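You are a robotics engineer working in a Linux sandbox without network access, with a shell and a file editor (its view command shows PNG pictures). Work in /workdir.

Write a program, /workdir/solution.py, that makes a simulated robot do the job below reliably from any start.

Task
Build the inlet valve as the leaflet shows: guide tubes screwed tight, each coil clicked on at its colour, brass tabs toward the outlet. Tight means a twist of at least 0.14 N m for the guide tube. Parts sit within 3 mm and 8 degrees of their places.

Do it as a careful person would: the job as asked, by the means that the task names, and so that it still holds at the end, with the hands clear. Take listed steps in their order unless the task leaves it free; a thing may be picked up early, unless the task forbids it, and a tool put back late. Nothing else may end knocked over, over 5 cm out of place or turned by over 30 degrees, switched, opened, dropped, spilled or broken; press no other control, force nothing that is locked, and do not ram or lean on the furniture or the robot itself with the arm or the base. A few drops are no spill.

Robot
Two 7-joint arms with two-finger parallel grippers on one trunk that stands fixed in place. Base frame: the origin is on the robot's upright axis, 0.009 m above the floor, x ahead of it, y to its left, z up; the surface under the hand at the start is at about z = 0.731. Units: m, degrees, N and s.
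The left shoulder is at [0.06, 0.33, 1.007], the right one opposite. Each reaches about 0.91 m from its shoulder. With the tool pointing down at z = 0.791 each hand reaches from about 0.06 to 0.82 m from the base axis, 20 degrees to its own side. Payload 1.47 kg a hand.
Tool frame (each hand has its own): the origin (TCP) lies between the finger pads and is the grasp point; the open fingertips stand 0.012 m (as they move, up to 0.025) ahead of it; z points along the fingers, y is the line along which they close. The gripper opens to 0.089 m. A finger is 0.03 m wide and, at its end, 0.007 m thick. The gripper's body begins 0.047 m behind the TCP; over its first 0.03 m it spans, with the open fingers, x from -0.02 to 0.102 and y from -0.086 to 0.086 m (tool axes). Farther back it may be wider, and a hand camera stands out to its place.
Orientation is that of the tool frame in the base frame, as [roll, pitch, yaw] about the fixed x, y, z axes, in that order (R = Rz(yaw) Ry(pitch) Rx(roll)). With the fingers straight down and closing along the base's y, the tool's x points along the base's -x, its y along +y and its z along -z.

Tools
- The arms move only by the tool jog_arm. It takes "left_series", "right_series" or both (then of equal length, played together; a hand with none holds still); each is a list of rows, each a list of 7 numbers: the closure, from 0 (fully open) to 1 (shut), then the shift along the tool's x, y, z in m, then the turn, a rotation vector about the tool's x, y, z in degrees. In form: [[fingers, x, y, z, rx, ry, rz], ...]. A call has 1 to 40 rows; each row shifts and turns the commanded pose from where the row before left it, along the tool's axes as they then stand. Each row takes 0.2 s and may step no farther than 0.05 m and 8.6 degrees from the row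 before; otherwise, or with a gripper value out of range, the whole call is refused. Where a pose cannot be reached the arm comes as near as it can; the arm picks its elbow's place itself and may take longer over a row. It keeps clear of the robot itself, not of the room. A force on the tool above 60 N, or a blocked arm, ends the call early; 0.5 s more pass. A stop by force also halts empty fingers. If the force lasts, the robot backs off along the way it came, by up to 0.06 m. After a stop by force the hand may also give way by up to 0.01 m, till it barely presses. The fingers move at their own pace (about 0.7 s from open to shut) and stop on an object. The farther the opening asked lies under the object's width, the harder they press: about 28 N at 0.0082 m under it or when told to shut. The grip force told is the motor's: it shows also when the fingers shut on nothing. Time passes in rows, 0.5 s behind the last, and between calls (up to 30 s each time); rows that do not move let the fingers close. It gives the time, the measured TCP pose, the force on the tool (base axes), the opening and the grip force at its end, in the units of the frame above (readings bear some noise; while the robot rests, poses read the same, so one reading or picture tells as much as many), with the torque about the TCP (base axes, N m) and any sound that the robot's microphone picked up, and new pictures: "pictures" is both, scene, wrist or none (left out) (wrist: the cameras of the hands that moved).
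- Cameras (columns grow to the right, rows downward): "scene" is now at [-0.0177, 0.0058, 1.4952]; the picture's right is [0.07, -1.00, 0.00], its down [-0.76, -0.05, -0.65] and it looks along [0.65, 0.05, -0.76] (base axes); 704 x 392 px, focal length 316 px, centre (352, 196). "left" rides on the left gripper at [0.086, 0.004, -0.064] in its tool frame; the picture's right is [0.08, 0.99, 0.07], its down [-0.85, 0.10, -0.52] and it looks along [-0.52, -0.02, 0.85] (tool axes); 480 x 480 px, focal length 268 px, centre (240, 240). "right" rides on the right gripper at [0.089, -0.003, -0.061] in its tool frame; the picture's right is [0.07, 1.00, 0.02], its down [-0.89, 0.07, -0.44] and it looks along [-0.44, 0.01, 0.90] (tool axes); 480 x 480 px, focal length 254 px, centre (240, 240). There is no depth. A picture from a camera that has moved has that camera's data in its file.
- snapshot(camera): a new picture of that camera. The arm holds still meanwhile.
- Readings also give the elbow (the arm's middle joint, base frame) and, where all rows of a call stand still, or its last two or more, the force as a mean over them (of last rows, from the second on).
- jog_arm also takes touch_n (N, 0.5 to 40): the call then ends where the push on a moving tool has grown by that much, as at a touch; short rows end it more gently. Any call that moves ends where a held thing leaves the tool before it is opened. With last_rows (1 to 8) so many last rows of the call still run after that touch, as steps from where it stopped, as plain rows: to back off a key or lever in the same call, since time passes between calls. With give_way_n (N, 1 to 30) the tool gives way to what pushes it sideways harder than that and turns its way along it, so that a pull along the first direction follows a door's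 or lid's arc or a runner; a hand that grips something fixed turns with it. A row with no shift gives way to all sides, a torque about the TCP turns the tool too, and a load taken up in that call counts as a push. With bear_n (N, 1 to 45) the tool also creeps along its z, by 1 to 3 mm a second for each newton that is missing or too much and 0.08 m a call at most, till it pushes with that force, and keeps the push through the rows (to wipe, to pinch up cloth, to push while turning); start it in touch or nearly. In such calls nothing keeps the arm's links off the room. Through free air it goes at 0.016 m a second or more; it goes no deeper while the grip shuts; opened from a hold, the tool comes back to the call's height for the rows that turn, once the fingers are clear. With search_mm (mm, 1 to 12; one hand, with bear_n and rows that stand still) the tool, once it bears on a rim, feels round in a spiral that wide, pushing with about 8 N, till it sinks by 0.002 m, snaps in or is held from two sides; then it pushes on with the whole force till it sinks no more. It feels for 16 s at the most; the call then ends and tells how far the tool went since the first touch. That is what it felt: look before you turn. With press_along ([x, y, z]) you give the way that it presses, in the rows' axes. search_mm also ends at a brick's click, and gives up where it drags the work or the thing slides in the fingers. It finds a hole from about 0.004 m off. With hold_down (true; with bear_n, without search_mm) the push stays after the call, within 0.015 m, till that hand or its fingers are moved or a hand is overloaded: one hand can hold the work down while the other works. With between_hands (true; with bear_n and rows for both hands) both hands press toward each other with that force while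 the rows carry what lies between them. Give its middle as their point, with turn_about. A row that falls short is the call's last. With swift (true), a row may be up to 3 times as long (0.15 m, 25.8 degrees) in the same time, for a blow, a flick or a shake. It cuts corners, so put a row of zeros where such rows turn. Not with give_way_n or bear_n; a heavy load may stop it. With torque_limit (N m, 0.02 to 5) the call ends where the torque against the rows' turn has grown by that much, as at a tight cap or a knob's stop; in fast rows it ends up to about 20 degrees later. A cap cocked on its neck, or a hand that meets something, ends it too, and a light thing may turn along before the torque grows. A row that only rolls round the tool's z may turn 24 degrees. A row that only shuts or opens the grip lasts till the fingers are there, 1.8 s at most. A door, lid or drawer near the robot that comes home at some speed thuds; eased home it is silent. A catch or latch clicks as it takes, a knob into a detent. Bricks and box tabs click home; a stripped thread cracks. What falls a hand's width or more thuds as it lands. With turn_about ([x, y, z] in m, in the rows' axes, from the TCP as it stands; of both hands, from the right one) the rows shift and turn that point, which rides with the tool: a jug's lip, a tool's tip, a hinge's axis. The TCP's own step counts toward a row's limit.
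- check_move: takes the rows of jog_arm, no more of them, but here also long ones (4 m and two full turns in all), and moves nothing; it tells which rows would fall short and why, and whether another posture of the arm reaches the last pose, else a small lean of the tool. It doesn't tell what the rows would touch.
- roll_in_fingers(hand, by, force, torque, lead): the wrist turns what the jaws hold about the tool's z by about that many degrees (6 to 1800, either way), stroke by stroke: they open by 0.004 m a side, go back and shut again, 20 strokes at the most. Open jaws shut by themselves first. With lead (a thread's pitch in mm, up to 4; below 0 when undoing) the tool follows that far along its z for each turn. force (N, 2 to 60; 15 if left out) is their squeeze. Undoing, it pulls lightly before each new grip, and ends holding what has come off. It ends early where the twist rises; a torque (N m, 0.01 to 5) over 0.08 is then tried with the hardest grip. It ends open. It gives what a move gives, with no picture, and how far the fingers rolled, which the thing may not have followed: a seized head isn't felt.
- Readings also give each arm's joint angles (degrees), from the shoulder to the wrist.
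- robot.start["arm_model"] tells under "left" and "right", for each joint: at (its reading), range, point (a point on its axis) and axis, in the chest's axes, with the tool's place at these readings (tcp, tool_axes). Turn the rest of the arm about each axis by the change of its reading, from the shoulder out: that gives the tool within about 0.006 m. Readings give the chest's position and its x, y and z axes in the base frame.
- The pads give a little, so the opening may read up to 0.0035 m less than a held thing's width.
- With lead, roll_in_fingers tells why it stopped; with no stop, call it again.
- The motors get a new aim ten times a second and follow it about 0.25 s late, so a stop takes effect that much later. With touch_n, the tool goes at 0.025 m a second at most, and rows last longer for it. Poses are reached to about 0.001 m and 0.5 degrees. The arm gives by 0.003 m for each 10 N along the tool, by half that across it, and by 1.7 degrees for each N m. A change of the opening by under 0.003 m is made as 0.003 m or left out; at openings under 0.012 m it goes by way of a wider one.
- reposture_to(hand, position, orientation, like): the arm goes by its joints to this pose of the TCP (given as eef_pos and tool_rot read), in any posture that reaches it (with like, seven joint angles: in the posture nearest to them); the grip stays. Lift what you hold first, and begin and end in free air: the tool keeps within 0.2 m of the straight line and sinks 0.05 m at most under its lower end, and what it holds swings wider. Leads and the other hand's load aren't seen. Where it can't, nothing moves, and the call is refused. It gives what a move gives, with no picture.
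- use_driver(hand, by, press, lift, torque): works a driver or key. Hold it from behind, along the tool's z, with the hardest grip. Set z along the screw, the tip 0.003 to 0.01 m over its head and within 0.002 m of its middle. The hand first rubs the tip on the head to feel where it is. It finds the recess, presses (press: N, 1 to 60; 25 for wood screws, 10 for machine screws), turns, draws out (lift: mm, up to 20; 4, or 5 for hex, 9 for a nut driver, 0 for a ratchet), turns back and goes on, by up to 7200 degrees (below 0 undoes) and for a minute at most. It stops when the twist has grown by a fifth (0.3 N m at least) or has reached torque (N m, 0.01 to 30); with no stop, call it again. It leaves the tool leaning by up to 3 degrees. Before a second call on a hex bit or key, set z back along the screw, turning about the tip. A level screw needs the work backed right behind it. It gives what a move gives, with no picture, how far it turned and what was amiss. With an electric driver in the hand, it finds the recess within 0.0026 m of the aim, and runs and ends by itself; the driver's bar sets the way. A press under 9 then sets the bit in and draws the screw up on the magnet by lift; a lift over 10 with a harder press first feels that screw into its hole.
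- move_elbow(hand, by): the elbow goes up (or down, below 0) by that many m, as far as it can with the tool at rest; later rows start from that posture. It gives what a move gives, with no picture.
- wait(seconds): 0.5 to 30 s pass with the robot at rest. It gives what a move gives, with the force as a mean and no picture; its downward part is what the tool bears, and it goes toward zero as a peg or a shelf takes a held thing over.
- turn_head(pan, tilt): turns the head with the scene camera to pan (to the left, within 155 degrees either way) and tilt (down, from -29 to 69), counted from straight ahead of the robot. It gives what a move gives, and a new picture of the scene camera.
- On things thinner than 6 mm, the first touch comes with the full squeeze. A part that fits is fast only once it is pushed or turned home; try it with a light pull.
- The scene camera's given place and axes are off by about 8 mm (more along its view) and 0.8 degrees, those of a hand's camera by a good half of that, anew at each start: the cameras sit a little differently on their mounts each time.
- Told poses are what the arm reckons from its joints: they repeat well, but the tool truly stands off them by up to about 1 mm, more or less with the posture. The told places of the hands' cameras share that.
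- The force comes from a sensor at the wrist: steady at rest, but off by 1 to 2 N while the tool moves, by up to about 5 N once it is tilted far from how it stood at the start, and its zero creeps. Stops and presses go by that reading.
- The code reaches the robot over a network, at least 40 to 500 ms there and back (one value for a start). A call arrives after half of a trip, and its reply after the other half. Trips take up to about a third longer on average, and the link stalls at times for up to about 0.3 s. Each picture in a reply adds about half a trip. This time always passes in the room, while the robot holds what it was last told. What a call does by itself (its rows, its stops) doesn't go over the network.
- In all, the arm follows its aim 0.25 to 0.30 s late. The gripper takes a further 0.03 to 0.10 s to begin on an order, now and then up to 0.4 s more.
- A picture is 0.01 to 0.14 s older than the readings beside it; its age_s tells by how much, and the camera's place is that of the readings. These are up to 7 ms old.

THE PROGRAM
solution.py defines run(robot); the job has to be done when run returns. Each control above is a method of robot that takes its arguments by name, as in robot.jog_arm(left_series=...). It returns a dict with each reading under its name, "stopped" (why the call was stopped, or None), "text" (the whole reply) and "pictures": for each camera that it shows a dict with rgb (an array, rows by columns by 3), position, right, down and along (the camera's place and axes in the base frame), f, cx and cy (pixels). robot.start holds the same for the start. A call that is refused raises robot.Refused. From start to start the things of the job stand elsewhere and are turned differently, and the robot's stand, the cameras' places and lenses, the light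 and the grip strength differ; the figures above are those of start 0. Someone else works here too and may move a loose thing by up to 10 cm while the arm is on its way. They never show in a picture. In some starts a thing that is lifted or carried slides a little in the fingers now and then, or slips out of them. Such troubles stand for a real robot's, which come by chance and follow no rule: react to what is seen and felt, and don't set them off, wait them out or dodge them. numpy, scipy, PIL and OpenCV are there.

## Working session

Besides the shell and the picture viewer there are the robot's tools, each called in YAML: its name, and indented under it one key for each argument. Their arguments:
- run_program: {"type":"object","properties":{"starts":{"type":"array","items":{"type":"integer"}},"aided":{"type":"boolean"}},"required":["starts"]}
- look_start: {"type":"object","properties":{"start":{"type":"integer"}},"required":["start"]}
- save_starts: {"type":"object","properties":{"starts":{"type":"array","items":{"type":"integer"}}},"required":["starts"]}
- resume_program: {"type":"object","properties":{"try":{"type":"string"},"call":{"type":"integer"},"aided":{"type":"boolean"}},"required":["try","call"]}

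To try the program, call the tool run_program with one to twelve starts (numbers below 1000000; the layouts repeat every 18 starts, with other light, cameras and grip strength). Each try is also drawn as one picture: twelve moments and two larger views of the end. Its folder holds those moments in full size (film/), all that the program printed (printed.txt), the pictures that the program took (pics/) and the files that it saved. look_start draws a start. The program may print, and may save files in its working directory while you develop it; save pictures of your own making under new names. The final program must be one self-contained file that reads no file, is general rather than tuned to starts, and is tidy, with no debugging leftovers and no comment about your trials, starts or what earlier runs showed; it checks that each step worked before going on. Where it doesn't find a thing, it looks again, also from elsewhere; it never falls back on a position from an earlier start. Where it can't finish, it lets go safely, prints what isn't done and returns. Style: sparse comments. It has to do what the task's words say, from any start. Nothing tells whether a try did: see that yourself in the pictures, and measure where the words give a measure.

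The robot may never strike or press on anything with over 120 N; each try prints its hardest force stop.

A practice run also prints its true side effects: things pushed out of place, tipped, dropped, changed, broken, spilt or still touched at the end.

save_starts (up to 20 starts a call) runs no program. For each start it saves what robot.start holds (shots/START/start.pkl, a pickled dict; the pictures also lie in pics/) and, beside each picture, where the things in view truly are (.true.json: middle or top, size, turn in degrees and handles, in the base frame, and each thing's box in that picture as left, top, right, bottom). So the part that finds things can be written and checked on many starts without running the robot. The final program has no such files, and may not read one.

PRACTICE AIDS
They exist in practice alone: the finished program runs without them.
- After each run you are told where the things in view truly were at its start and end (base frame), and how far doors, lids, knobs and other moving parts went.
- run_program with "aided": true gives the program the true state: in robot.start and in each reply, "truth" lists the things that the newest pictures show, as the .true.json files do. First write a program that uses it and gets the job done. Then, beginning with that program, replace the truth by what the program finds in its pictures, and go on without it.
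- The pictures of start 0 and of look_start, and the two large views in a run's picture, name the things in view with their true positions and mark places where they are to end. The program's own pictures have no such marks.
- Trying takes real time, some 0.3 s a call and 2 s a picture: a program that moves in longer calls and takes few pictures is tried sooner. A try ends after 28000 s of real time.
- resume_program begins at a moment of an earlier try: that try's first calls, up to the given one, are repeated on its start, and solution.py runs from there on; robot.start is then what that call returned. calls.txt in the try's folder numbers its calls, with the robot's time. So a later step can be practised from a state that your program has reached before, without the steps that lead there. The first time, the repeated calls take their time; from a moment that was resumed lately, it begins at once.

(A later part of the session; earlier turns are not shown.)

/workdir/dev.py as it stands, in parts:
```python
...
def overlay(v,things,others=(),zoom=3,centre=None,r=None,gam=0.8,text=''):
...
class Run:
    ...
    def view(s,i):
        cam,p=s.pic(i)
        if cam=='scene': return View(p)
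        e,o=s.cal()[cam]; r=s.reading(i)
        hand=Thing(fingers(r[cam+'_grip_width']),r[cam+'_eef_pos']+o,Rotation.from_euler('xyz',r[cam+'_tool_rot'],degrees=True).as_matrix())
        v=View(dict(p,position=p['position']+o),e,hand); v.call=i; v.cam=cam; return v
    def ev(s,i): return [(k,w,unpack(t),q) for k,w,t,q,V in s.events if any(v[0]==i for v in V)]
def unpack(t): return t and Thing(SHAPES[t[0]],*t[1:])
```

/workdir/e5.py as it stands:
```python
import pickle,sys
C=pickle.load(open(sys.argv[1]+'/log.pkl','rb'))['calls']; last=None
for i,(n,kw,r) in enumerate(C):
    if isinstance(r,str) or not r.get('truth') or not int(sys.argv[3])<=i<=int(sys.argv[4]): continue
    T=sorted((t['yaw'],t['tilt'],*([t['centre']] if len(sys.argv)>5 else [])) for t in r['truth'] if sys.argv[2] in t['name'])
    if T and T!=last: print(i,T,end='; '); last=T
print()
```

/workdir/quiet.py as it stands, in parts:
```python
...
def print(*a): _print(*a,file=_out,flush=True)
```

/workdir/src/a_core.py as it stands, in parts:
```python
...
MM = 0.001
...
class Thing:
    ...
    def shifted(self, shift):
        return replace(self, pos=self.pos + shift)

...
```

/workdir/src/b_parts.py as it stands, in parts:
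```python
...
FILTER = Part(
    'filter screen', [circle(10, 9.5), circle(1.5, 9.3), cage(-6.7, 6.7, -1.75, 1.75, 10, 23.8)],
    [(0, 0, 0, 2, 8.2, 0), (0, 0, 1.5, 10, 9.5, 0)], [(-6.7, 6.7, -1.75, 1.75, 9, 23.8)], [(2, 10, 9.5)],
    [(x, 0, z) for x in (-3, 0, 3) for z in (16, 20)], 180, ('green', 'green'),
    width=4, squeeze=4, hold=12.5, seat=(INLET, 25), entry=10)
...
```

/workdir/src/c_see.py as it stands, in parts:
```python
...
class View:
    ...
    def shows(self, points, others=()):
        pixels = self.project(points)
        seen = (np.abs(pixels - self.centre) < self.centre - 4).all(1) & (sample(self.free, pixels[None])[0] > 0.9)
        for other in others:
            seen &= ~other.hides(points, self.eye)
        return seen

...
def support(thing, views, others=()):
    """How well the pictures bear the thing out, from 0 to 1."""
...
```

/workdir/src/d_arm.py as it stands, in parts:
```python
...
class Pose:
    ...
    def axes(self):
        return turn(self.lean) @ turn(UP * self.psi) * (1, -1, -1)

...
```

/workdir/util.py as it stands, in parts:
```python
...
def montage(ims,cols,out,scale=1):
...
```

```bash
cd /workdir && cat util.py | head -40; cat > v1.py <<'E'
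from dev import *
ims=[]
for st,c in ((130,(0.654,-0.316,0.752)),(136,(0.652,-0.215,0.764))):
    r=Run(24,st); c=np.array(c)
    seen=[]
    for k,w,t,q,V in r.events:
        if k=='find' and t and t[0]=='plunger':
            for v in V:
                if v[0] not in seen: seen.append(v[0])
    n=0
    for i in seen:
        v=r.view(i)
        if v.shows(c[None])[0] and v.cam=='right' and n<8:
            ims.append(overlay(v,[],zoom=3,centre=c,r=45,text=f'{st} {i}')); n+=1
cv2.imwrite('pics/a.png',montage(ims,4)[:,:,::-1])
E
rm -f pics/a.png; python v1.py
```

```text
import json, numpy as np, cv2, glob, os, pickle
def load(path):
    j=json.load(open(path.replace('.png','.json')))
    p={k:(np.array(v) if isinstance(v,list) else v) for k,v in j.items()}
    p['rgb']=cv2.imread(path)[:,:,::-1].copy()
    return p
def ray(p,u,v):
    return p['along']+p['right']*(u-p['cx'])/p['f']+p['down']*(v-p['cy'])/p['f']
def onz(p,u,v,z):
    d=ray(p,u,v); return p['position']+d*(z-p['position'][2])/d[2]
def proj(p,X):
    d=np.asarray(X)-p['position']; w=d@p['along']
    return np.stack([p['cx']+p['f']*(d@p['right'])/w,p['cy']+p['f']*(d@p['down'])/w],-1)
def montage(ims,cols,out,scale=1):
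    h=max(i.shape[0] for i in ims); w=max(i.shape[1] for i in ims)
    rows=(len(ims)+cols-1)//cols
    M=np.zeros((rows*h,cols*w,3),np.uint8)
    for k,i in enumerate(ims):
        if i.ndim==2: i=np.dstack([i]*3)
        M[k//cols*h:k//cols*h+i.shape[0],k%cols*w:k%cols*w+i.shape[1]]=i
    if scale!=1: M=cv2.resize(M,None,fx=scale,fy=scale,interpolation=cv2.INTER_CUBIC if scale>1 else cv2.INTER_AREA)
    cv2.imwrite(out,M[:,:,::-1])
def rect(p,c,yaw,half,res,z):
    n=int(2*half/res); g=(np.arange(n)-n/2+0.5)*res
    X,Y=np.meshgrid(g,-g); a=np.radians(yaw)
    P=np.stack([c[0]+X*np.cos(a)-Y*np.sin(a),c[1]+X*np.sin(a)+Y*np.cos(a),0*X+z],-1)
    uv=(proj(p,P)-0.5).astype(np.float32)
    return cv2.remap(p['rgb'],uv[...,0],uv[...,1],cv2.INTER_CUBIC)
def grid(im,half,res,step=0.01):
    im=im.copy(); n=im.shape[0]
    for k in range(-int(half/step),int(half/step)+1):
        q=int(n/2+k*step/res)
        if 0<=q<n:
            col=(255,255,0) if k==0 else (0,255,255)
            im[q,::4]=col; im[::4,q]=col
    return im
def crop(p,X,r=40,z=6,gain=1):
    u,v=proj(p,X); M=np.array([[-z,0,z*(u+r)],[0,-z,z*(v+r)]],float)
    return np.clip(cv2.warpAffine(p['rgb'],M,(2*r*z,2*r*z),flags=cv2.INTER_CUBIC)*float(gain),0,255).astype(np.uint8)Traceback (most recent call last):
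  File "/workdir/v1.py", line 15, in <module>
    cv2.imwrite('pics/a.png',montage(ims,4)[:,:,::-1])
                             ~~~~~~~^^^^^^^
TypeError: montage() missing 1 required positional argument: 'out'
```

```bash
cd /workdir && sed -i "s/^cv2.imwrite.*/montage(ims,4,'pics\/a.png')/" v1.py && python v1.py
```

```text
(no output)
```

View /workdir/pics/a.png

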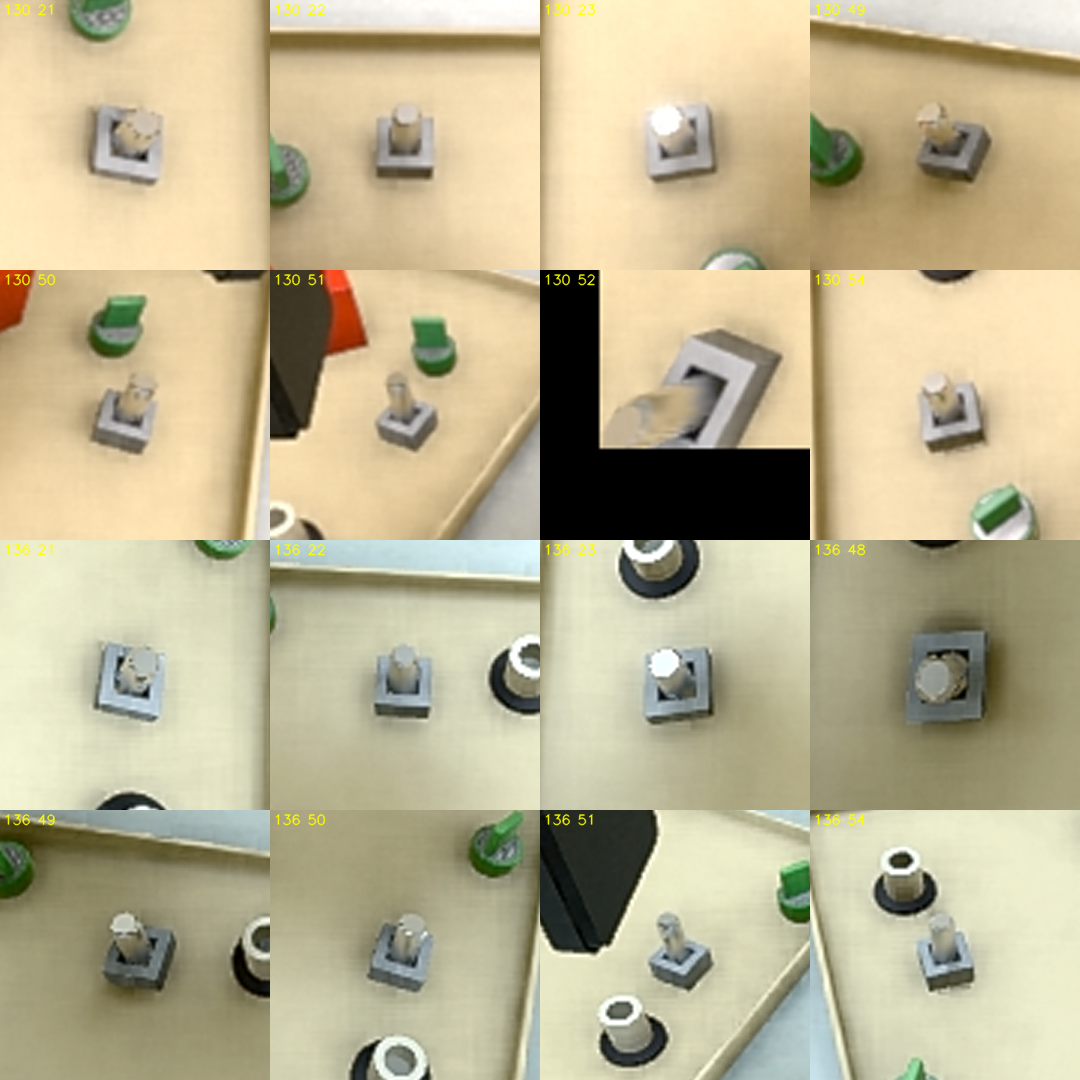

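```bash
cd /workdir && grep -v -E "calibrate" runs/024_start141/out.txt | awk '/^29 /,/^66 /' | cut -c1-175 | grep -v -E "take_stock.confirm" | head -80
```

```text
29 l pick.go 195.2 [633.6 350.3 843.8] j [-10 28 9 101 -5 52 8] F [0.3 -0.4 -0.7] Tz 0.0 w 14.8 0.1
    FIT pick.confirm green filter screen d [1.7 -0.9 0.0] [0.0 0.0 7.7] 0.20 0.23 
    SUP pick.confirm green filter screen 0.23 [635.1 350.5 749.7] dT [3.1 1.5 0.1] 25.4
30 l pick.go 196.9 [635.1 349.2 826.7] j [-8 29 7 101 -5 50 15] F [0.5 -0.4 -0.4] Tz 0.0 w 14.8 0.1
31 l pick.feel 200.3 [635.6 349.6 786.8] j [-8 33 7 102 -5 45 16] F [0.5 -0.2 -0.1] Tz 0.01 w 14.8 0.0
    FIT pick.confirm green filter screen d [0.7 -0.2 0.0] [0.0 0.0 0.5] 0.14 0.18 
    SUP pick.confirm green filter screen 0.18 [635.7 350.3 749.7] dT [3.7 1.3 0.1] 25.9
SETBACK pick the green filter screen is not between the fingers
32 l recover.back_off 202.2 [634.3 349.2 868.2] j [-8 26 7 100 -4 55 15] F [0.3 0.1 -0.3] Tz -0.01 w 14.8 0.1
33 l recover.scan.look.go 206.8 [639.9 319.8 905.4] j [6 24 -6 96 3 60 101] F [0.4 -0.2 -0.8] Tz 0.0 w 88.6 0.1
34 l recover.scan.look.go 211.4 [603.7 347.3 904.8] j [-7 17 6 106 -2 57 2] F [0.4 -0.2 -0.4] Tz -0.01 w 88.6 0.1
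35 l recover.scan.look.go 215.8 [637.7 378.7 904.6] j [-22 25 21 95 -10 61 -96] F [0.4 -0.1 -0.4] Tz 0.0 w 88.6 0.0
    FIND recover.scan.take_stock green filter screen 0.54 [632.3 349.0 749.7] tilt 0 s 1.046 dT [0.3 -0.0 0.1] 1.2 1.6s
PLAN green filter screen left side 1 tilt 0 hold 12.5 cost 0.0 0.1 roll -12 -27 0.1s
36 l pick.go 223.4 [632.4 348.2 843.6] j [-7 27 6 101 -4 52 -9] F [0.7 -0.4 -0.5] Tz 0.0 w 15.1 0.0
    FIT pick.confirm green filter screen d [-0.2 0.2 0.0] [0.0 0.0 -1.0] 0.39 0.42 
    SUP pick.confirm green filter screen 0.42 [632.1 349.1 749.7] dT [0.1 0.1 0.1] 0.2
37 l pick.go 225.1 [631.4 348.1 826.3] j [-7 29 6 102 -4 49 -10] F [0.7 -0.3 -0.5] Tz 0.0 w 15.1 0.1
38 l pick.feel 228.5 [631.3 347.8 785.6] j [-7 33 6 104 -5 44 -9] F [0.8 -0.5 -0.7] Tz 0.0 w 15.1 0.2
    FIT pick.confirm green filter screen d [0.4 -0.4 0.0] [0.0 0.0 0.1] 0.32 0.38 
    SUP pick.confirm green filter screen 0.38 [632.6 348.8 749.7] dT [0.6 -0.2 0.1] 0.3
39 l pick 230.2 [631.3 347.8 785.7] j [-7 33 6 104 -5 44 -9] F [0.6 -0.4 -0.5] Tz 0.01 w 4.0 25.9
40 l pick 231.8 [631.4 348.3 826.1] j [-7 29 6 103 -4 49 -10] F [0.3 -0.5 -0.6] Tz 0.0 w 4.0 25.3
PLAN green filter screen left side 1 tilt 0 hold 12.5 cost 0.0 0.1 roll -13 -27 0.1s
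41 l insert.go 235.4 [658.2 85.7 848.0] j [11 42 16 78 -12 62 -20] F [0.5 -0.1 -0.3] Tz 0.0 w 4.0 25.3
    HAND green filter screen 0.0 dT [-0.1 -0.7 0.4] -0.1
    SUP insert.track_valve valve body 0.83 [661.1 140.5 745.4] dT [0.1 -0.5 -0.1] -0.4
42 l insert.go 237.5 [658.7 85.4 820.2] j [11 44 16 79 -13 58 -20] F [0.5 -0.3 -0.5] Tz -0.01 w 4.0 26.0
43 l insert.centre 238.7 [658.8 85.4 820.1] j [11 45 16 78 -13 59 -20] F [0.2 -0.3 -0.6] Tz -0.01 w 4.0 26.0
44 l insert.feel 241.7 [659.0 85.2 808.1] j [11 46 15 78 -13 58 -20] F [0.8 -0.3 0.3] Tz 0.0 w 4.0 25.6 stopped in row 12 (left hand): FORCE as 
INS green filter screen [0.4 -0.2 0.5] dT [0.6 -0.2 0.5] -0.1 Ttilt 1
45 l let_go 242.9 [659.0 85.2 808.0] j [11 46 15 78 -13 58 -20] F [0.6 -0.4 -0.3] Tz 0.0 w 14.8 0.0
46 l let_go.go 245.5 [658.2 85.1 867.7] j [11 42 16 75 -12 65 -21] F [0.4 -0.3 -0.3] Tz 0.0 w 14.8 0.1
    SUP check_off.track_valve valve body 0.81 [661.3 140.4 745.3] dT [0.3 -0.6 -0.1] -0.4
    FIT check_off.sits green filter screen d [0.5 -0.2 0.4] [0.0 0.0 1.7] 0.54 0.54 
    SUP check_off.sits green filter screen 0.54 [659.8 84.7 771.9] dT [0.8 -1.3 0.3] 1.3
PLAN green filter screen right side None tilt 0 hold 12.5 cost 1.0 0.2 roll -89 -38 0.6s
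47 l pick.use.park.go 250.4 [538.9 379.4 959.6] j [-7 3 1 115 0 62 9] F [0.6 -0.7 -0.4] Tz 0.0 w 14.8 0.1
48 r pick.go 254.6 [682.9 -224.1 844.8] j [9 38 1 83 -1 59 90] F [-0.2 0.5 0.3] Tz 0.0 w 15.5 0.1
    FIT pick.confirm green filter screen d [0.3 -0.0 0.0] [0.0 0.0 1.6] 0.49 0.55 
    SUP pick.confirm green filter screen 0.55 [683.2 -225.0 749.7] dT [0.2 -0.0 0.1] 0.0
49 r pick.go 256.3 [683.6 -223.8 827.8] j [8 40 2 84 -2 56 88] F [0.0 0.3 0.0] Tz -0.01 w 15.5 0.1
50 r pick.feel 259.6 [683.3 -224.5 787.1] j [9 43 1 85 -1 52 88] F [0.2 0.3 0.1] Tz 0.01 w 15.5 0.1
    FIT pick.confirm green filter screen d [0.0 -0.5 0.0] [0.0 0.0 -0.5] 0.45 0.47 
    SUP pick.confirm green filter screen 0.47 [683.3 -225.5 749.7] dT [0.3 -0.5 0.1] -0.4
51 r pick 261.5 [683.3 -224.5 787.2] j [9 43 1 85 -1 52 88] F [-0.1 0.3 0.0] Tz 0.01 w 4.0 25.6
52 r pick 263.1 [683.1 -224.3 827.3] j [9 40 1 84 -1 56 88] F [-0.2 0.2 0.1] Tz 0.01 w 4.0 26.1
PLAN green filter screen right side None tilt 0 hold 12.5 cost 0.0 0.2 roll -87 -38 0.7s
53 r set_down.go 268.0 [488.5 0.5 822.6] j [20 25 19 110 -11 46 45] F [-0.1 0.3 -0.2] Tz 0.0 w 4.0 26.0
    HAND green filter screen 0.0 dT [-0.1 0.1 -0.5] 0.1
54 r set_down.feel 270.5 [488.9 0.5 787.9] j [19 29 20 111 -14 42 47] F [-0.1 0.3 0.1] Tz -0.01 w 4.0 26.5
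55 r set_down.feel 272.8 [489.3 1.0 783.0] j [20 30 20 111 -15 42 48] F [-0.3 0.3 0.6] Tz 0.02 w 4.0 26.0 stopped in row 9 (right hand): FORCE as 
56 r set_down.let_go 274.0 [489.3 0.9 782.9] j [19 30 20 111 -15 42 48] F [-0.3 0.4 0.0] Tz 0.02 w 14.8 0.1
57 r set_down.let_go.go 276.4 [489.2 0.9 842.5] j [18 24 21 109 -11 49 45] F [-0.3 0.2 0.1] Tz 0.0 w 14.8 0.0
PLAN green filter screen left side -1 tilt 0 hold 12.5 cost 0.2 0.1 roll 37 -31 0.1s
58 r pick.use.park.go 280.7 [540.1 -378.5 961.2] j [-8 3 2 114 -0 63 9] F [-0.1 0.2 0.2] Tz -0.02 w 14.8 0.0
59 l pick.go 284.5 [490.0 -0.7 845.0] j [20 23 19 110 -10 49 44] F [0.4 -0.2 -0.5] Tz 0.0 w 14.8 0.1
    FIT pick.confirm green filter screen d [-0.1 -0.3 0.0] [0.0 0.0 -0.6] 0.51 0.55 
    SUP pick.confirm green filter screen 0.55 [489.5 0.3 745.7] dT [-0.5 -0.7 0.1] -0.6
60 l pick.go 286.2 [489.7 -1.3 823.7] j [21 25 18 110 -11 46 44] F [0.6 -0.2 -0.5] Tz 0.01 w 14.8 0.2
61 l pick.feel 289.6 [489.7 -0.9 783.2] j [22 29 17 111 -12 41 46] F [0.3 -0.4 -0.6] Tz 0.0 w 14.8 0.0
    FIT pick.confirm green filter screen d [-0.2 0.0 0.0] [0.0 0.0 0.2] 0.55 0.56 
    SUP pick.confirm green filter screen 0.56 [489.4 0.3 745.7] dT [-0.6 -0.7 0.1] -0.4
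62 l pick 291.4 [489.7 -0.8 783.1] j [22 29 17 111 -12 41 46] F [0.2 -0.1 -0.7] Tz 0.0 w 4.0 26.3
63 l pick 293.0 [489.5 -1.1 823.5] j [21 25 18 111 -10 46 44] F [0.2 0.4 -0.9] Tz 0.0 w 0.0 22.8 stopped in row 5 (left hand): the held thing left the tool; the commanded p
SETBACK pick the green filter screen is not in the fingers
64 l recover.back_off 294.1 [489.3 -0.9 823.1] j [21 25 18 111 -10 46 44] F [0.3 0.3 -0.5] Tz 0.0 w 6.1 0.0
65 l recover.back_off 295.3 [489.2 -0.8 868.1] j [20 20 19 109 -8 52 43] F [0.7 -0.5 -0.8] Tz 0.01 w 6.1 0.0
66 l recover.scan.look.go 299.3 [475.1 -26.7 906.4] j [30 18 11 104 -4 58 106] F [0.4 0.1 -0.6] Tz -0.01 w 88.6 0.0
```

```bash
cd /workdir && python e5.py runs/024_start141 filter 28 70 c | cut -c1-1500; python e5.py runs/024_start133 filter 38 50 c | cut -c1-900; python e5.py runs/024_start135 diaph 76 86 c | cut -c1-900
```

```text
28 [(-78.0, 0, [0.683, -0.225, 0.762]), (169.0, 0, [0.632, 0.349, 0.762])]; 39 [(-78.0, 0, [0.683, -0.225, 0.762]), (170.0, 0, [0.632, 0.349, 0.762])]; 40 [(-78.0, 0, [0.683, -0.225, 0.762]), (170.0, 0, [0.632, 0.349, 0.802])]; 41 [(-78.0, 0, [0.683, -0.225, 0.762]), (131.0, 0, [0.659, 0.086, 0.824])]; 42 [(-78.0, 0, [0.683, -0.225, 0.762]), (131.0, 0, [0.659, 0.086, 0.796])]; 43 [(-78.0, 0, [0.683, -0.225, 0.762]), (131.0, 1, [0.659, 0.086, 0.796])]; 44 [(-78.0, 0, [0.683, -0.225, 0.762]), (131.0, 1, [0.659, 0.085, 0.784])]; 45 [(-78.0, 0, [0.683, -0.225, 0.762]), (131.0, 0, [0.659, 0.086, 0.784])]; 52 [(-78.0, 0, [0.683, -0.225, 0.802]), (131.0, 0, [0.659, 0.086, 0.784])]; 53 [(0.0, 0, [0.489, 0.0, 0.798]), (131.0, 0, [0.659, 0.086, 0.784])]; 54 [(0.0, 0, [0.489, 0.0, 0.763]), (131.0, 0, [0.659, 0.086, 0.784])]; 55 [(0.0, 0, [0.49, 0.001, 0.758]), (131.0, 0, [0.659, 0.086, 0.784])]; 62 [(0.0, 0, [0.49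, 0.0, 0.758]), (131.0, 0, [0.659, 0.086, 0.784])]; 63 [(116.0, 90, [0.498, 0.039, 0.755]), (131.0, 0, [0.659, 0.086, 0.784])]; 64 [(116.0, 90, [0.489, 0.057, 0.755]), (131.0, 0, [0.659, 0.086, 0.784])]; 65 [(116.0, 90, [0.489, 0.056, 0.755]), (131.0, 0, [0.659, 0.086, 0.784])]; 
38 [(-130.0, 0, [0.523, -0.398, 0.748]), (115.0, 0, [0.588, -0.109, 0.769])]; 42 [(-127.0, 0, [0.588, -0.424, 0.748]), (115.0, 0, [0.588, -0.109, 0.769])]; 
76 [(121.0, 0, [0.68, 0.07, 0.791])]; 79 [(-34.0, 0, [0.591, -0.178, 0.756]), (121.0, 0, [0.68, 0.07, 0.791])]; 80 [(-40.0, 0, [0.616, -0.214, 0.756]), (121.0, 0, [0.68, 0.07, 0.791])]; 81 [(-41.0, 0, [0.616, -0.215, 0.756]), (121.0, 0, [0.68, 0.07, 0.791])]; 
```

```bash
cd /workdir && grep -v -E "calibrate" runs/024_start138/out.txt | awk '/^29 /,/^86 /' | cut -c1-175 | grep -v -E "take_stock.confirm|scan.look" | head -70; python e5.py runs/024_start138 filter 28 90 c | cut -c1-1500
```

```text
29 l pick.use.park.go 195.4 [539.9 379.5 958.3] j [-1 3 -5 115 0 62 9] F [0.0 0.1 0.0] Tz 0.0 w 88.8 0.2
30 r pick.go 199.2 [537.2 -290.9 832.3] j [-4 13 9 125 -3 42 -33] F [-0.2 0.3 0.1] Tz -0.01 w 14.4 0.1
    FIT pick.confirm green filter screen d [-0.2 0.0 0.0] [0.0 0.0 -0.8] 0.57 0.58 
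    SUP pick.confirm green filter screen 0.58 [537.0 -291.9 740.5] dT [0.0 0.1 -0.8] -0.4
31 r pick.go 201.0 [536.6 -291.1 818.8] j [-4 14 9 126 -4 40 -32] F [0.3 0.5 0.4] Tz -0.01 w 14.4 0.1
32 r pick.feel 204.4 [536.8 -290.5 777.4] j [-4 20 8 127 -5 34 -31] F [0.1 0.1 0.2] Tz -0.01 w 14.4 0.1
    FIT pick.confirm green filter screen d [0.0 0.3 0.0] [0.0 0.0 0.3] 0.43 0.46 
    SUP pick.confirm green filter screen 0.46 [537.1 -291.6 740.5] dT [0.1 0.4 -0.8] -0.1
33 r pick 206.4 [536.8 -290.5 777.5] j [-4 20 8 127 -5 34 -30] F [0.2 0.0 0.0] Tz -0.02 w 4.1 25.6
34 r pick 208.0 [536.8 -290.4 817.4] j [-4 14 9 126 -4 40 -31] F [0.1 0.1 -0.1] Tz -0.01 w 4.1 25.3
PLAN green filter screen right side -1 tilt 0 hold 12.5 cost 0.0 0.2 roll 34 23 0.2s
35 r insert.go 209.8 [556.3 -185.0 858.0] j [3 17 14 115 -5 49 -25] F [-0.5 0.3 0.0] Tz -0.01 w 0.0 19.9 stopped in row 4 (right hand): the held thing left the tool; the comma
SETBACK insert.go stopped in row 4 (right hand): the held thing left the tool; the commanded pose is now the measured one
36 r recover.back_off 211.0 [556.3 -185.4 858.0] j [3 17 14 115 -5 49 -25] F [-0.3 0.3 0.2] Tz -0.02 w 5.9 0.1
37 r recover.back_off 211.8 [556.3 -185.4 858.1] j [3 17 14 115 -5 49 -25] F [-0.2 0.1 0.2] Tz -0.01 w 5.9 0.1
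    FIND recover.scan.take_stock green filter screen 0.26 [553.4 -299.8 740.5] tilt 0 s 0.981 dT [-4.6 5.2 4.2] -61.7 Ttilt 118 1.6s
    FIND search.scan.take_stock green filter screen 0.00 0.9s
    FIND search.scan.take_stock green filter screen 0.00 1.0s
    FIND search.scan.take_stock green filter screen 0.23 [552.0 -300.4 740.5] tilt 0 s 0.981 dT [-6.0 4.6 4.2] 40.5 Ttilt 118 1.5s
    FIND search.scan.take_stock green filter screen 0.25 [553.7 -302.8 740.5] tilt 0 s 0.981 dT [-4.3 2.2 4.2] 66.0 Ttilt 118 1.4s
    SUP search.scan.take_stock.track_valve valve body 0.85 [621.3 35.5 736.0] dT [-0.7 0.5 -0.9] 0.2
    FIT search.scan.take_stock.review_seat.sits green filter screen d [-0.2 -0.5 -0.3] [0.0 0.0 4.4] 0.13 0.14 
    SUP search.scan.take_stock.review_seat.sits green filter screen 0.14 [609.5 85.7 760.2] dT [27.5 -143.3 18.9] 53.5
    FIND search.scan.take_stock.review_seat green filter screen 0.00 0.2s
    FIT search.scan.take_stock.review_seat.sits green filter screen d [0.4 0.1 -0.1] [0.0 0.0 -0.1] 0.13 0.13 
    SUP search.scan.take_stock.review_seat.sits green filter screen 0.13 [572.0 20.0 760.4] dT [-10.0 -209.0 19.1] 49.0
    FIND search.scan.take_stock.review_seat green filter screen 0.00 0.2s
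    FIND search.scan.take_stock green filter screen 0.00 0.8s
    FIND search.scan.take_stock green filter screen 0.00 0.8s
59 r search.scan.use.park.go 314.8 [540.7 -379.3 960.5] j [-69 7 66 114 -8 63 15] F [0.2 0.0 0.0] Tz -0.01 w 88.4 0.0
60 r search.scan.use.park.unfold 317.0 [540.3 -380.2 960.4] j [-7 3 1 114 0 63 9] F [0.1 0.0 0.0] Tz -0.01 w 88.4 0.2
    FIND search.scan.take_stock green filter screen 0.00 0.8s
    FIND search.scan.take_stock green filter screen 0.00 0.5s
    FIND search.scan.take_stock green filter screen 0.00 0.8s
    FIND search.scan.take_stock green filter screen 0.00 0.9s
PLAN green filter screen left side -1 tilt 0 hold 12.5 cost 0.1 1.0 roll 23 84 0.3s
73 l pick.go 376.6 [582.0 227.4 831.4] j [-137 -26 145 112 19 48 10] F [0.0 0.0 0.2] Tz 0.0 w 14.8 0.1
    FIT pick.confirm green filter screen d [-0.0 0.1 0.0] [0.0 0.0 -0.5] 0.58 0.59 
    SUP pick.confirm green filter screen 0.59 [581.6 228.1 740.5] dT [-0.4 -0.9 -0.8] 0.5
74 l pick.go 378.4 [582.5 227.7 816.9] j [-137 -27 146 113 21 46 8] F [0.3 0.0 0.0] Tz 0.0 w 14.8 0.0
75 l pick.feel 381.8 [583.0 227.8 776.7] j [-140 -32 149 113 24 41 6] F [0.1 0.1 0.0] Tz 0.0 w 14.8 0.0
    FIT pick.confirm green filter screen d [-0.7 -0.3 0.0] [0.0 0.0 -0.8] 0.56 0.64 
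    SUP pick.confirm green filter screen 0.64 [580.9 227.8 740.5] dT [-1.1 -1.2 -0.8] -0.4
76 l pick 383.8 [583.0 227.8 776.7] j [-140 -32 149 113 24 41 6] F [0.0 0.0 0.3] Tz 0.0 w 4.1 25.5
77 l pick 385.4 [582.4 227.9 816.4] j [-139 -27 147 113 20 46 9] F [0.0 0.0 0.0] Tz 0.0 w 4.1 25.2
PLAN green filter screen left side -1 tilt 0 hold 12.5 cost 0.0 1.0 roll 23 84 0.3s
78 l insert.go 388.9 [612.5 88.6 837.1] j [-127 -39 142 92 27 57 67] F [0.0 0.1 0.2] Tz 0.0 w 4.1 25.4
SLID green filter screen 3.5 dT [-1.2 -1.5 -0.9] 0.1
    SUP insert.track_valve valve body 0.81 [621.6 35.5 737.5] dT [-0.4 0.5 0.6] 0.2
79 l insert.go 391.1 [612.8 88.3 814.6] j [-127 -42 143 93 29 55 67] F [0.1 -0.2 -0.1] Tz 0.01 w 4.1 25.5
80 l insert.centre 392.3 [610.9 88.7 814.8] j [-126 -41 143 94 29 55 67] F [0.1 -0.1 0.0] Tz 0.0 w 4.1 25.7
81 l insert.centre 393.5 [611.0 88.7 814.6] j [-128 -41 144 93 28 55 67] F [-0.2 -0.1 0.0] Tz -0.01 w 4.1 25.3
82 l insert.feel 395.9 [610.7 88.0 807.6] j [-128 -42 144 93 29 54 66] F [0.2 0.2 -0.1] Tz 0.0 w 4.1 25.9 stopped in row 9 (left hand): FORCE as w
83 l insert.feel 398.5 [610.6 87.9 800.4] j [-128 -42 144 94 30 54 66] F [0.0 -0.2 0.4] Tz 0.01 w 4.1 25.6 stopped in row 10 (left hand): FORCE as 
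INS green filter screen [-0.4 -0.8 -1.3] dT [-0.4 -1.4 -0.6] 0.6 Ttilt 1
84 l let_go 399.7 [610.6 87.9 800.4] j [-128 -42 144 94 30 54 66] F [0.0 -0.1 0.2] Tz 0.01 w 14.8 0.1
85 l let_go.go 402.4 [610.6 88.2 859.9] j [-125 -38 140 91 28 61 68] F [0.1 0.0 -0.1] Tz 0.0 w 14.8 0.2
    SUP check_off.track_valve valve body 0.82 [621.7 35.3 737.6] dT [-0.3 0.3 0.6] 0.2
    FIT check_off.sits green filter screen d [0.4 0.5 0.3] [0.0 0.0 0.2] 0.58 0.58 
    SUP check_off.sits green filter screen 0.58 [610.4 86.6 762.4] dT [0.4 -0.4 1.1] 0.4
28 [(-169.0, 0, [0.582, 0.229, 0.753]), (-141.0, 0, [0.537, -0.292, 0.753])]; 33 [(-169.0, 0, [0.582, 0.229, 0.753]), (-141.0, 1, [0.536, -0.291, 0.753])]; 34 [(-169.0, 0, [0.582, 0.229, 0.753]), (-141.0, 0, [0.536, -0.291, 0.793])]; 35 [(-169.0, 0, [0.582, 0.229, 0.753]), (-132.0, 118, [0.558, -0.305, 0.748])]; 76 [(-168.0, 1, [0.582, 0.228, 0.753]), (-132.0, 118, [0.558, -0.305, 0.748])]; 77 [(-168.0, 0, [0.582, 0.228, 0.793]), (-132.0, 118, [0.558, -0.305, 0.748])]; 78 [(-132.0, 118, [0.558, -0.305, 0.748]), (-120.0, 0, [0.613, 0.088, 0.81])]; 79 [(-132.0, 118, [0.558, -0.305, 0.748]), (-120.0, 0, [0.613, 0.088, 0.788])]; 80 [(-132.0, 118, [0.558, -0.305, 0.748]), (-120.0, 0, [0.611, 0.088, 0.788])]; 81 [(-132.0, 118, [0.558, -0.305, 0.748]), (-120.0, 1, [0.611, 0.088, 0.788])]; 82 [(-132.0, 118, [0.558, -0.305, 0.748]), (-120.0, 1, [0.611, 0.087, 0.781])]; 83 [(-132.0, 118, [0.558, -0.305, 0.748]), (-120.0, 1, [0.61, 0.087, 0.773])]; 84 [(-132.0, 118, [0.558, -0.305, 0.748]), (-120.0, 0, [0.61, 0.087, 0.773])]; 
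```

```bash
cd /workdir && grep -h -E "left the tool" runs/0*/out.txt | grep -v SETBACK | grep -v click | cut -c1-150 | head -20; grep -l -E "(pick|insert.go|set_down.go) .*left the tool" runs/0*/out.txt; grep -E "^SLID" runs/0*/out.txt | cut -c1-100
```

```text
273 r mount.insert.go 885.0 [522.4 -21.2 898.7] j [21 20 15 103 -6 58 39] F [0.0 -0.8 -0.5] Tz 0.0 w 21.7 0.0 stopped in row 5 (right hand): the held 
239 r pick 818.0 [719.8 -359.2 816.6] j [-16 42 14 86 0 45 -53] F [-0.7 0.8 -0.4] Tz -0.04 w 23.2 0.0 stopped in row 5 (right hand): the held thing le
35 r mount.insert.go 195.7 [687.8 -241.9 852.8] j [3 38 6 82 -5 60 14] F [0.0 0.3 -0.1] Tz 0.01 w 0.0 22.6 stopped in row 8 (right hand): the held thi
46 l pick 232.6 [571.6 170.6 813.7] j [9 24 9 112 -5 44 7] F [-0.5 -0.2 0.8] Tz 0.01 w 0.0 22.8 stopped in row 5 (left hand): the held thing left the 
144 l mount.insert.go 517.9 [552.1 78.3 861.1] j [15 23 14 106 -7 52 8] F [0.1 0.1 -0.7] Tz 0.01 w 18.4 0.1 stopped in row 7 (left hand): the held thi
35 r insert.go 209.8 [556.3 -185.0 858.0] j [3 17 14 115 -5 49 -25] F [-0.5 0.3 0.0] Tz -0.01 w 0.0 19.9 stopped in row 4 (right hand): the held thing
63 l pick 293.0 [489.5 -1.1 823.5] j [21 25 18 111 -10 46 44] F [0.2 0.4 -0.9] Tz 0.0 w 0.0 22.8 stopped in row 5 (left hand): the held thing left the
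runs/018_start111/out.txt
runs/018_start112/out.txt
runs/018_start121/out.txt
runs/018_start125/out.txt
runs/024_start138/out.txt
runs/024_start141/out.txt
runs/019_start121/out.txt:SLID red coil 3.5 dT [1.2 0.3 -0.1] -0.5 Ttilt 1
runs/019_start123/out.txt:SLID green filter screen 1.5 dT [-0.7 0.3 -1.6] -0.1
runs/019_start124/out.txt:SLID grey guide tube 4.0 dT [0.5 -0.1 0.0]
runs/019_start125/out.txt:SLID blue coil 5.0 dT [0.1 0.3 -0.5] 0.1 Ttilt 1
runs/019_start125/out.txt:SLID red coil 2.5 dT [-0.0 -0.3 -1.0] -0.1 Ttilt 1
runs/019_start128/out.txt:SLID blue coil 3.5 dT [0.1 1.2 0.3] 0.0 Ttilt 1
runs/024_start137/out.txt:SLID green filter screen 5.0 dT [0.3 -1.1 -5.2] 0.2 Ttilt 1
runs/024_start137/out.txt:SLID green filter screen 3.5 dT [0.5 -0.6 -8.3] 0.2
runs/024_start138/out.txt:SLID green filter screen 3.5 dT [-1.2 -1.5 -0.9] 0.1
```

```bash
cd /workdir && grep "filter" runs/024_start141/out.txt | head -4 | cut -c1-170; awk '/^42 /,/^70 /' runs/024_start137/out.txt | cut -c1-150 | sed -E 's/ j \[[^]]*\]//' | head -50; awk '/^246 /,/^262 /' runs/024_start135/out.txt | sed -E 's/ j \[[^]]*\]//' | cut -c1-150 | head -40
```

```text
    FIND recover.scan.take_stock green filter screen 0.47 [683.0 -225.0 749.7] tilt 0 s 1.046 dT [-0.0 -0.0 0.1] -1.6 1.7s
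    FIND recover.scan.take_stock green filter screen 0.00 1.0s
    FIND recover.scan.take_stock green filter screen 0.37 [633.4 351.3 749.7] tilt 0 s 1.046 dT [1.4 2.3 0.1] 17.7 1.4s
PLAN green filter screen left side 1 tilt 0 hold 12.5 cost 0.0 0.1 roll 5 -27 0.1s
42 r pick.use.park.go 233.0 [540.8 -380.8 961.8] F [0.3 -0.3 0.5] Tz 0.01 w 14.9 0.0
43 l pick.go 237.0 [613.4 138.4 843.1] F [0.1 0.2 0.2] Tz -0.01 w 14.9 0.0
    FIT pick.confirm green filter screen d [-0.0 0.1 0.0] [0.0 0.0 -0.7] 0.48 0.49 
    SUP pick.confirm green filter screen 0.49 [612.4 139.2 753.5] dT [0.4 0.2 0.8] 1.7
44 l pick.go 239.0 [613.3 139.3 831.1] F [0.0 0.2 0.2] Tz -0.01 w 14.9 0.0
45 l pick.feel 242.6 [612.9 138.6 790.0] F [0.3 0.1 0.4] Tz 0.0 w 14.9 0.0
    FIT pick.confirm green filter screen d [0.3 -0.1 0.0] [0.0 0.0 -1.0] 0.44 0.45 
    SUP pick.confirm green filter screen 0.45 [612.7 139.2 753.5] dT [0.7 0.2 0.8] 0.7
46 l pick 244.7 [613.0 138.6 790.1] F [0.2 0.2 0.3] Tz -0.01 w 4.1 26.1
47 l pick 246.5 [612.8 139.0 830.1] F [0.1 0.2 0.1] Tz -0.01 w 4.1 25.5
PLAN green filter screen left side 1 tilt 0 hold 12.5 cost 0.0 0.7 roll 9 -60 0.3s
48 l insert.go 251.1 [584.8 -86.0 851.1] F [0.0 0.2 0.2] Tz -0.01 w 3.6 25.4
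SLID green filter screen 5.0 dT [0.3 -1.1 -5.2] 0.2 Ttilt 1
    SUP insert.track_valve valve body 0.80 [622.8 -53.7 749.8] dT [-0.2 -0.7 0.1] -0.2
49 l insert.go 253.5 [584.8 -86.5 829.1] F [0.0 0.2 0.3] Tz 0.0 w 3.6 25.7
50 l insert.centre 254.9 [584.8 -86.5 829.1] F [0.1 0.2 0.2] Tz 0.0 w 3.6 25.5
51 l insert.centre 256.3 [583.6 -86.6 828.8] F [0.2 0.3 0.2] Tz 0.0 w 3.6 26.2
52 l insert.centre 257.7 [583.8 -86.7 828.7] F [0.1 0.3 0.3] Tz -0.01 w 3.6 25.2
53 l insert.centre 259.1 [583.2 -87.3 829.0] F [0.2 0.1 0.2] Tz 0.0 w 3.6 25.4
54 l insert.feel 262.7 [583.1 -87.0 810.7] F [0.3 0.1 0.2] Tz -0.01 w 3.6 25.3
55 l insert.feel 266.3 [582.8 -87.1 823.4] F [0.3 0.2 0.2] Tz -0.01 w 3.6 25.4
PECK green filter screen [-1.1 -0.6 8.2] dT [-0.3 -1.1 -4.9] 0.2 Ttilt 1
56 l insert.go 268.7 [584.9 -86.6 855.5] F [0.1 0.2 0.3] Tz -0.01 w 3.6 25.6
SLID green filter screen 3.5 dT [0.5 -0.6 -8.3] 0.2
    SUP insert.track_valve valve body 0.82 [623.1 -53.9 749.6] dT [0.1 -0.9 -0.0] -0.2
57 l insert.go 271.1 [585.4 -86.9 832.2] F [0.1 0.2 0.2] Tz -0.01 w 3.6 26.2
58 l insert.centre 272.5 [583.3 -87.0 831.6] F [0.2 0.1 0.1] Tz 0.0 w 3.6 25.7
59 l insert.centre 273.9 [583.5 -87.0 831.6] F [0.2 0.2 0.2] Tz 0.0 w 3.6 25.3
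60 l insert.feel 277.5 [583.5 -87.0 812.8] F [0.0 0.1 0.2] Tz 0.0 w 3.6 25.7
61 l insert.feel 280.7 [583.4 -86.6 824.9] F [0.2 0.1 0.2] Tz -0.01 w 3.6 25.7
PECK green filter screen [-0.2 0.5 6.4] dT [-0.3 -0.4 -8.9] 0.2
62 l insert.go 283.0 [585.1 -86.9 858.4] F [0.1 0.0 0.3] Tz 0.0 w 3.6 25.8
    HAND green filter screen 0.0 dT [0.5 -0.7 -8.4] 0.2
    SUP insert.track_valve valve body 0.82 [623.0 -53.6 749.8] dT [-0.0 -0.6 0.2] -0.2
63 l insert.go 285.5 [584.5 -88.0 831.9] F [0.3 0.0 0.1] Tz -0.01 w 3.6 25.7
64 l insert.centre 286.9 [583.6 -87.8 831.9] F [0.0 0.2 0.2] Tz -0.01 w 3.6 25.5
65 l insert.centre 288.3 [583.8 -87.8 831.9] F [0.1 0.1 0.2] Tz -0.01 w 3.6 25.9
66 l insert.centre 289.7 [583.8 -87.8 831.8] F [0.3 0.1 0.2] Tz -0.01 w 3.6 25.3
67 l insert.feel 293.1 [583.4 -87.7 816.4] F [0.1 0.3 0.2] Tz -0.01 w 3.6 25.4 stopped in row 13 (left hand): FORCE as 
INS green filter screen [-0.3 -1.0 -2.3] dT [-0.5 -0.6 -8.4] 0.2
68 l let_go 294.5 [583.7 -87.8 816.9] F [0.1 0.0 0.1] Tz -0.02 w 14.9 0.1
69 l let_go.go 297.1 [583.4 -87.7 877.0] F [0.0 0.1 0.4] Tz -0.02 w 14.9 0.0
    SUP check_off.track_valve valve body 0.78 [623.1 -53.8 749.9] dT [0.1 -0.8 0.3] -0.1
    FIT check_off.sits green filter screen d [0.2 -0.5 0.3] [0.0 0.0 -0.3] 0.51 0.53 
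    SUP check_off.sits green filter screen 0.53 [584.2 -86.1 774.0] dT [0.2 -0.1 0.3] 0.5
PLAN black diaphragm right side 1 tilt 0 hold 12.5 cost 1.5 1.5 roll -5 -0 1.9s
70 l pick.use.park.go 306.0 [538.2 379.6 959.4] F [0.4 0.0 0.3] Tz -0.01 w 14.9 0.0
246 l screw.tighten 820.0 [668.0 146.2 807.7] F [-3.3 0.3 7.0] Tz 0.21 w 45.2 23.9
247 l screw.let_go 821.7 [668.0 146.2 807.7] F [0.2 -0.3 0.3] Tz -0.02 w 56.0 0.2
248 l screw.let_go.go 824.2 [668.7 146.2 863.6] F [0.2 0.0 0.4] Tz -0.03 w 56.0 0.0
    SUP screw.check_off.track_valve valve body 0.77 [652.2 105.1 741.8] dT [0.2 0.1 -0.2] -0.0
    FIT screw.check_off.sits grey guide tube d [0.2 -0.3 -0.4] [0.0 0.0 0.0] 0.41 0.41 
    SUP screw.check_off.sits grey guide tube 0.41 [668.4 145.7 781.6] dT [0.4 -0.3 -1.0]
SETBACK screw.check_off the guide tube does not sit right
249 l recover.back_off 825.8 [668.6 146.9 901.5] F [0.3 -0.4 0.2] Tz -0.03 w 56.0 0.0
250 l recover.scan.look.go 829.1 [664.2 117.4 901.3] F [0.3 -0.2 0.4] Tz -0.03 w 88.8 0.1
251 l recover.scan.look.go 833.8 [639.1 155.9 901.9] F [0.5 -0.2 0.3] Tz -0.03 w 88.8 0.1
252 l recover.scan.look.go 838.5 [681.3 173.9 901.7] F [0.3 -0.1 0.4] Tz -0.03 w 88.8 0.0
    FIT recover.scan.take_stock.confirm tray d [0.2 -0.8 0.0] [0.0 0.0 0.1] 0.61 0.65 
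    SUP recover.scan.take_stock.confirm tray 0.65 [648.4 364.6 741.8] dT [-0.6 -1.4 -0.4] 0.4
    FIT recover.scan.take_stock.confirm red coil d [0.4 -0.7 0.0] [0.0 0.0 -0.6] 0.58 0.67 
    SUP recover.scan.take_stock.confirm red coil 0.67 [698.0 321.1 745.6] dT [-0.3 -1.1 -0.8] 0.0
    SUP recover.scan.take_stock.track_valve valve body 0.70 [651.9 105.1 742.1] dT [-0.1 0.1 0.2] 0.1
253 l screw.hover.go 843.7 [667.1 146.0 891.8] F [0.4 -0.2 0.5] Tz -0.03 w 56.0 0.2
    SUP screw.hover.track_valve valve body 0.66 [651.8 105.0 741.9] dT [-0.2 -0.0 -0.0] 0.0
254 l screw.go 845.8 [666.8 146.0 873.3] F [0.4 -0.3 0.5] Tz -0.04 w 56.0 0.0
255 l screw.feel 849.5 [666.9 146.0 813.5] F [0.2 -0.3 0.5] Tz -0.02 w 56.0 0.0
256 l screw.go 853.3 [667.2 145.5 813.7] F [0.4 -0.4 0.5] Tz -0.04 w 56.0 0.1
257 l screw 855.2 [667.8 146.1 813.8] F [3.4 -0.3 0.3] Tz -0.04 w 44.4 18.4
258 l screw 856.4 [667.5 146.6 813.6] F [1.2 0.5 0.5] Tz -0.14 w 44.8 15.6 stopped in row 3 (left hand): the torque grew by the amount asked; the comm
259 l screw 857.5 [667.4 146.6 813.5] F [0.1 -0.6 0.6] Tz -0.04 w 56.0 0.1
260 l screw.go 859.2 [668.4 145.2 812.8] F [0.3 0.0 0.4] Tz -0.03 w 56.0 0.0
261 l screw 860.5 [668.6 145.3 813.0] F [0.7 0.2 0.8] Tz -0.04 w 44.8 24.2
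262 l screw.tighten 861.9 [668.6 145.3 813.0] F [1.7 0.0 3.3] Tz -0.03 w 44.8 24.2
```

```bash
cd /workdir && cat > v1.py <<'E'
from dev import *
ims=[]
for n,st in ((24,137),(24,138),(24,130),(24,134),(19,123),(24,141)):
    r=Run(n,st)
    E=[(unpack(t),V[0][0]) for k,w,t,q,V in r.events if k=='hand' and t[0]=='filter screen']
    t,i=E[min(1,len(E)-1)]
    v=r.view(i)
    ims.append(overlay(v,[],zoom=2,centre=t.middle,r=55,text=f'{st} {i}'))
    ims.append(overlay(v,[t],zoom=2,centre=t.middle,r=55))
    t.colour=''
    print(st,np.array([support(t.shifted(v.hand.axes[:,2]*s*MM),[v]) for s in range(-7,8)]))
r=Run(24,141)
for i in (26,27,28):
    v=r.view(i); t=[t for k,w,t,q in r.ev(i) if t and t.shape is FILTER][0]
    ims.append(overlay(v,[],zoom=5,centre=t.middle,r=22,text=f'141 {i}'));ims.append(overlay(v,[t],zoom=5,centre=t.middle,r=22))
montage(ims,6,'pics/a.png')
E
rm -f pics/a.png; python v1.py
```

```text
137 [0.06 0.12 0.07 0.03 0.11 0.04 0.06 0.14 0.12 0.06 0.06 0.1  0.1  0.04 0.06]
138 [0.1  0.05 0.05 0.08 0.1  0.08 0.13 0.41 0.26 0.11 0.11 0.07 0.07 0.05 0.05]
130 [0.01 0.06 0.09 0.04 0.04 0.18 0.19 0.21 0.03 0.15 0.14 0.05 0.04 0.13 0.16]
134 [0.01 0.01 0.01 0.03 0.03 0.01 0.23 0.33 0.04 0.05 0.04 0.02 0.04 0.08 0.09]
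123 [0.05 0.03 0.02 0.08 0.07 0.06 0.42 0.16 0.16 0.11 0.05 0.06 0.05 0.05 0.12]
141 [0.01 0.01 0.03 0.03 0.02 0.06 0.37 0.32 0.04 0.02 0.05 0.06 0.05 0.06 0.13]
```

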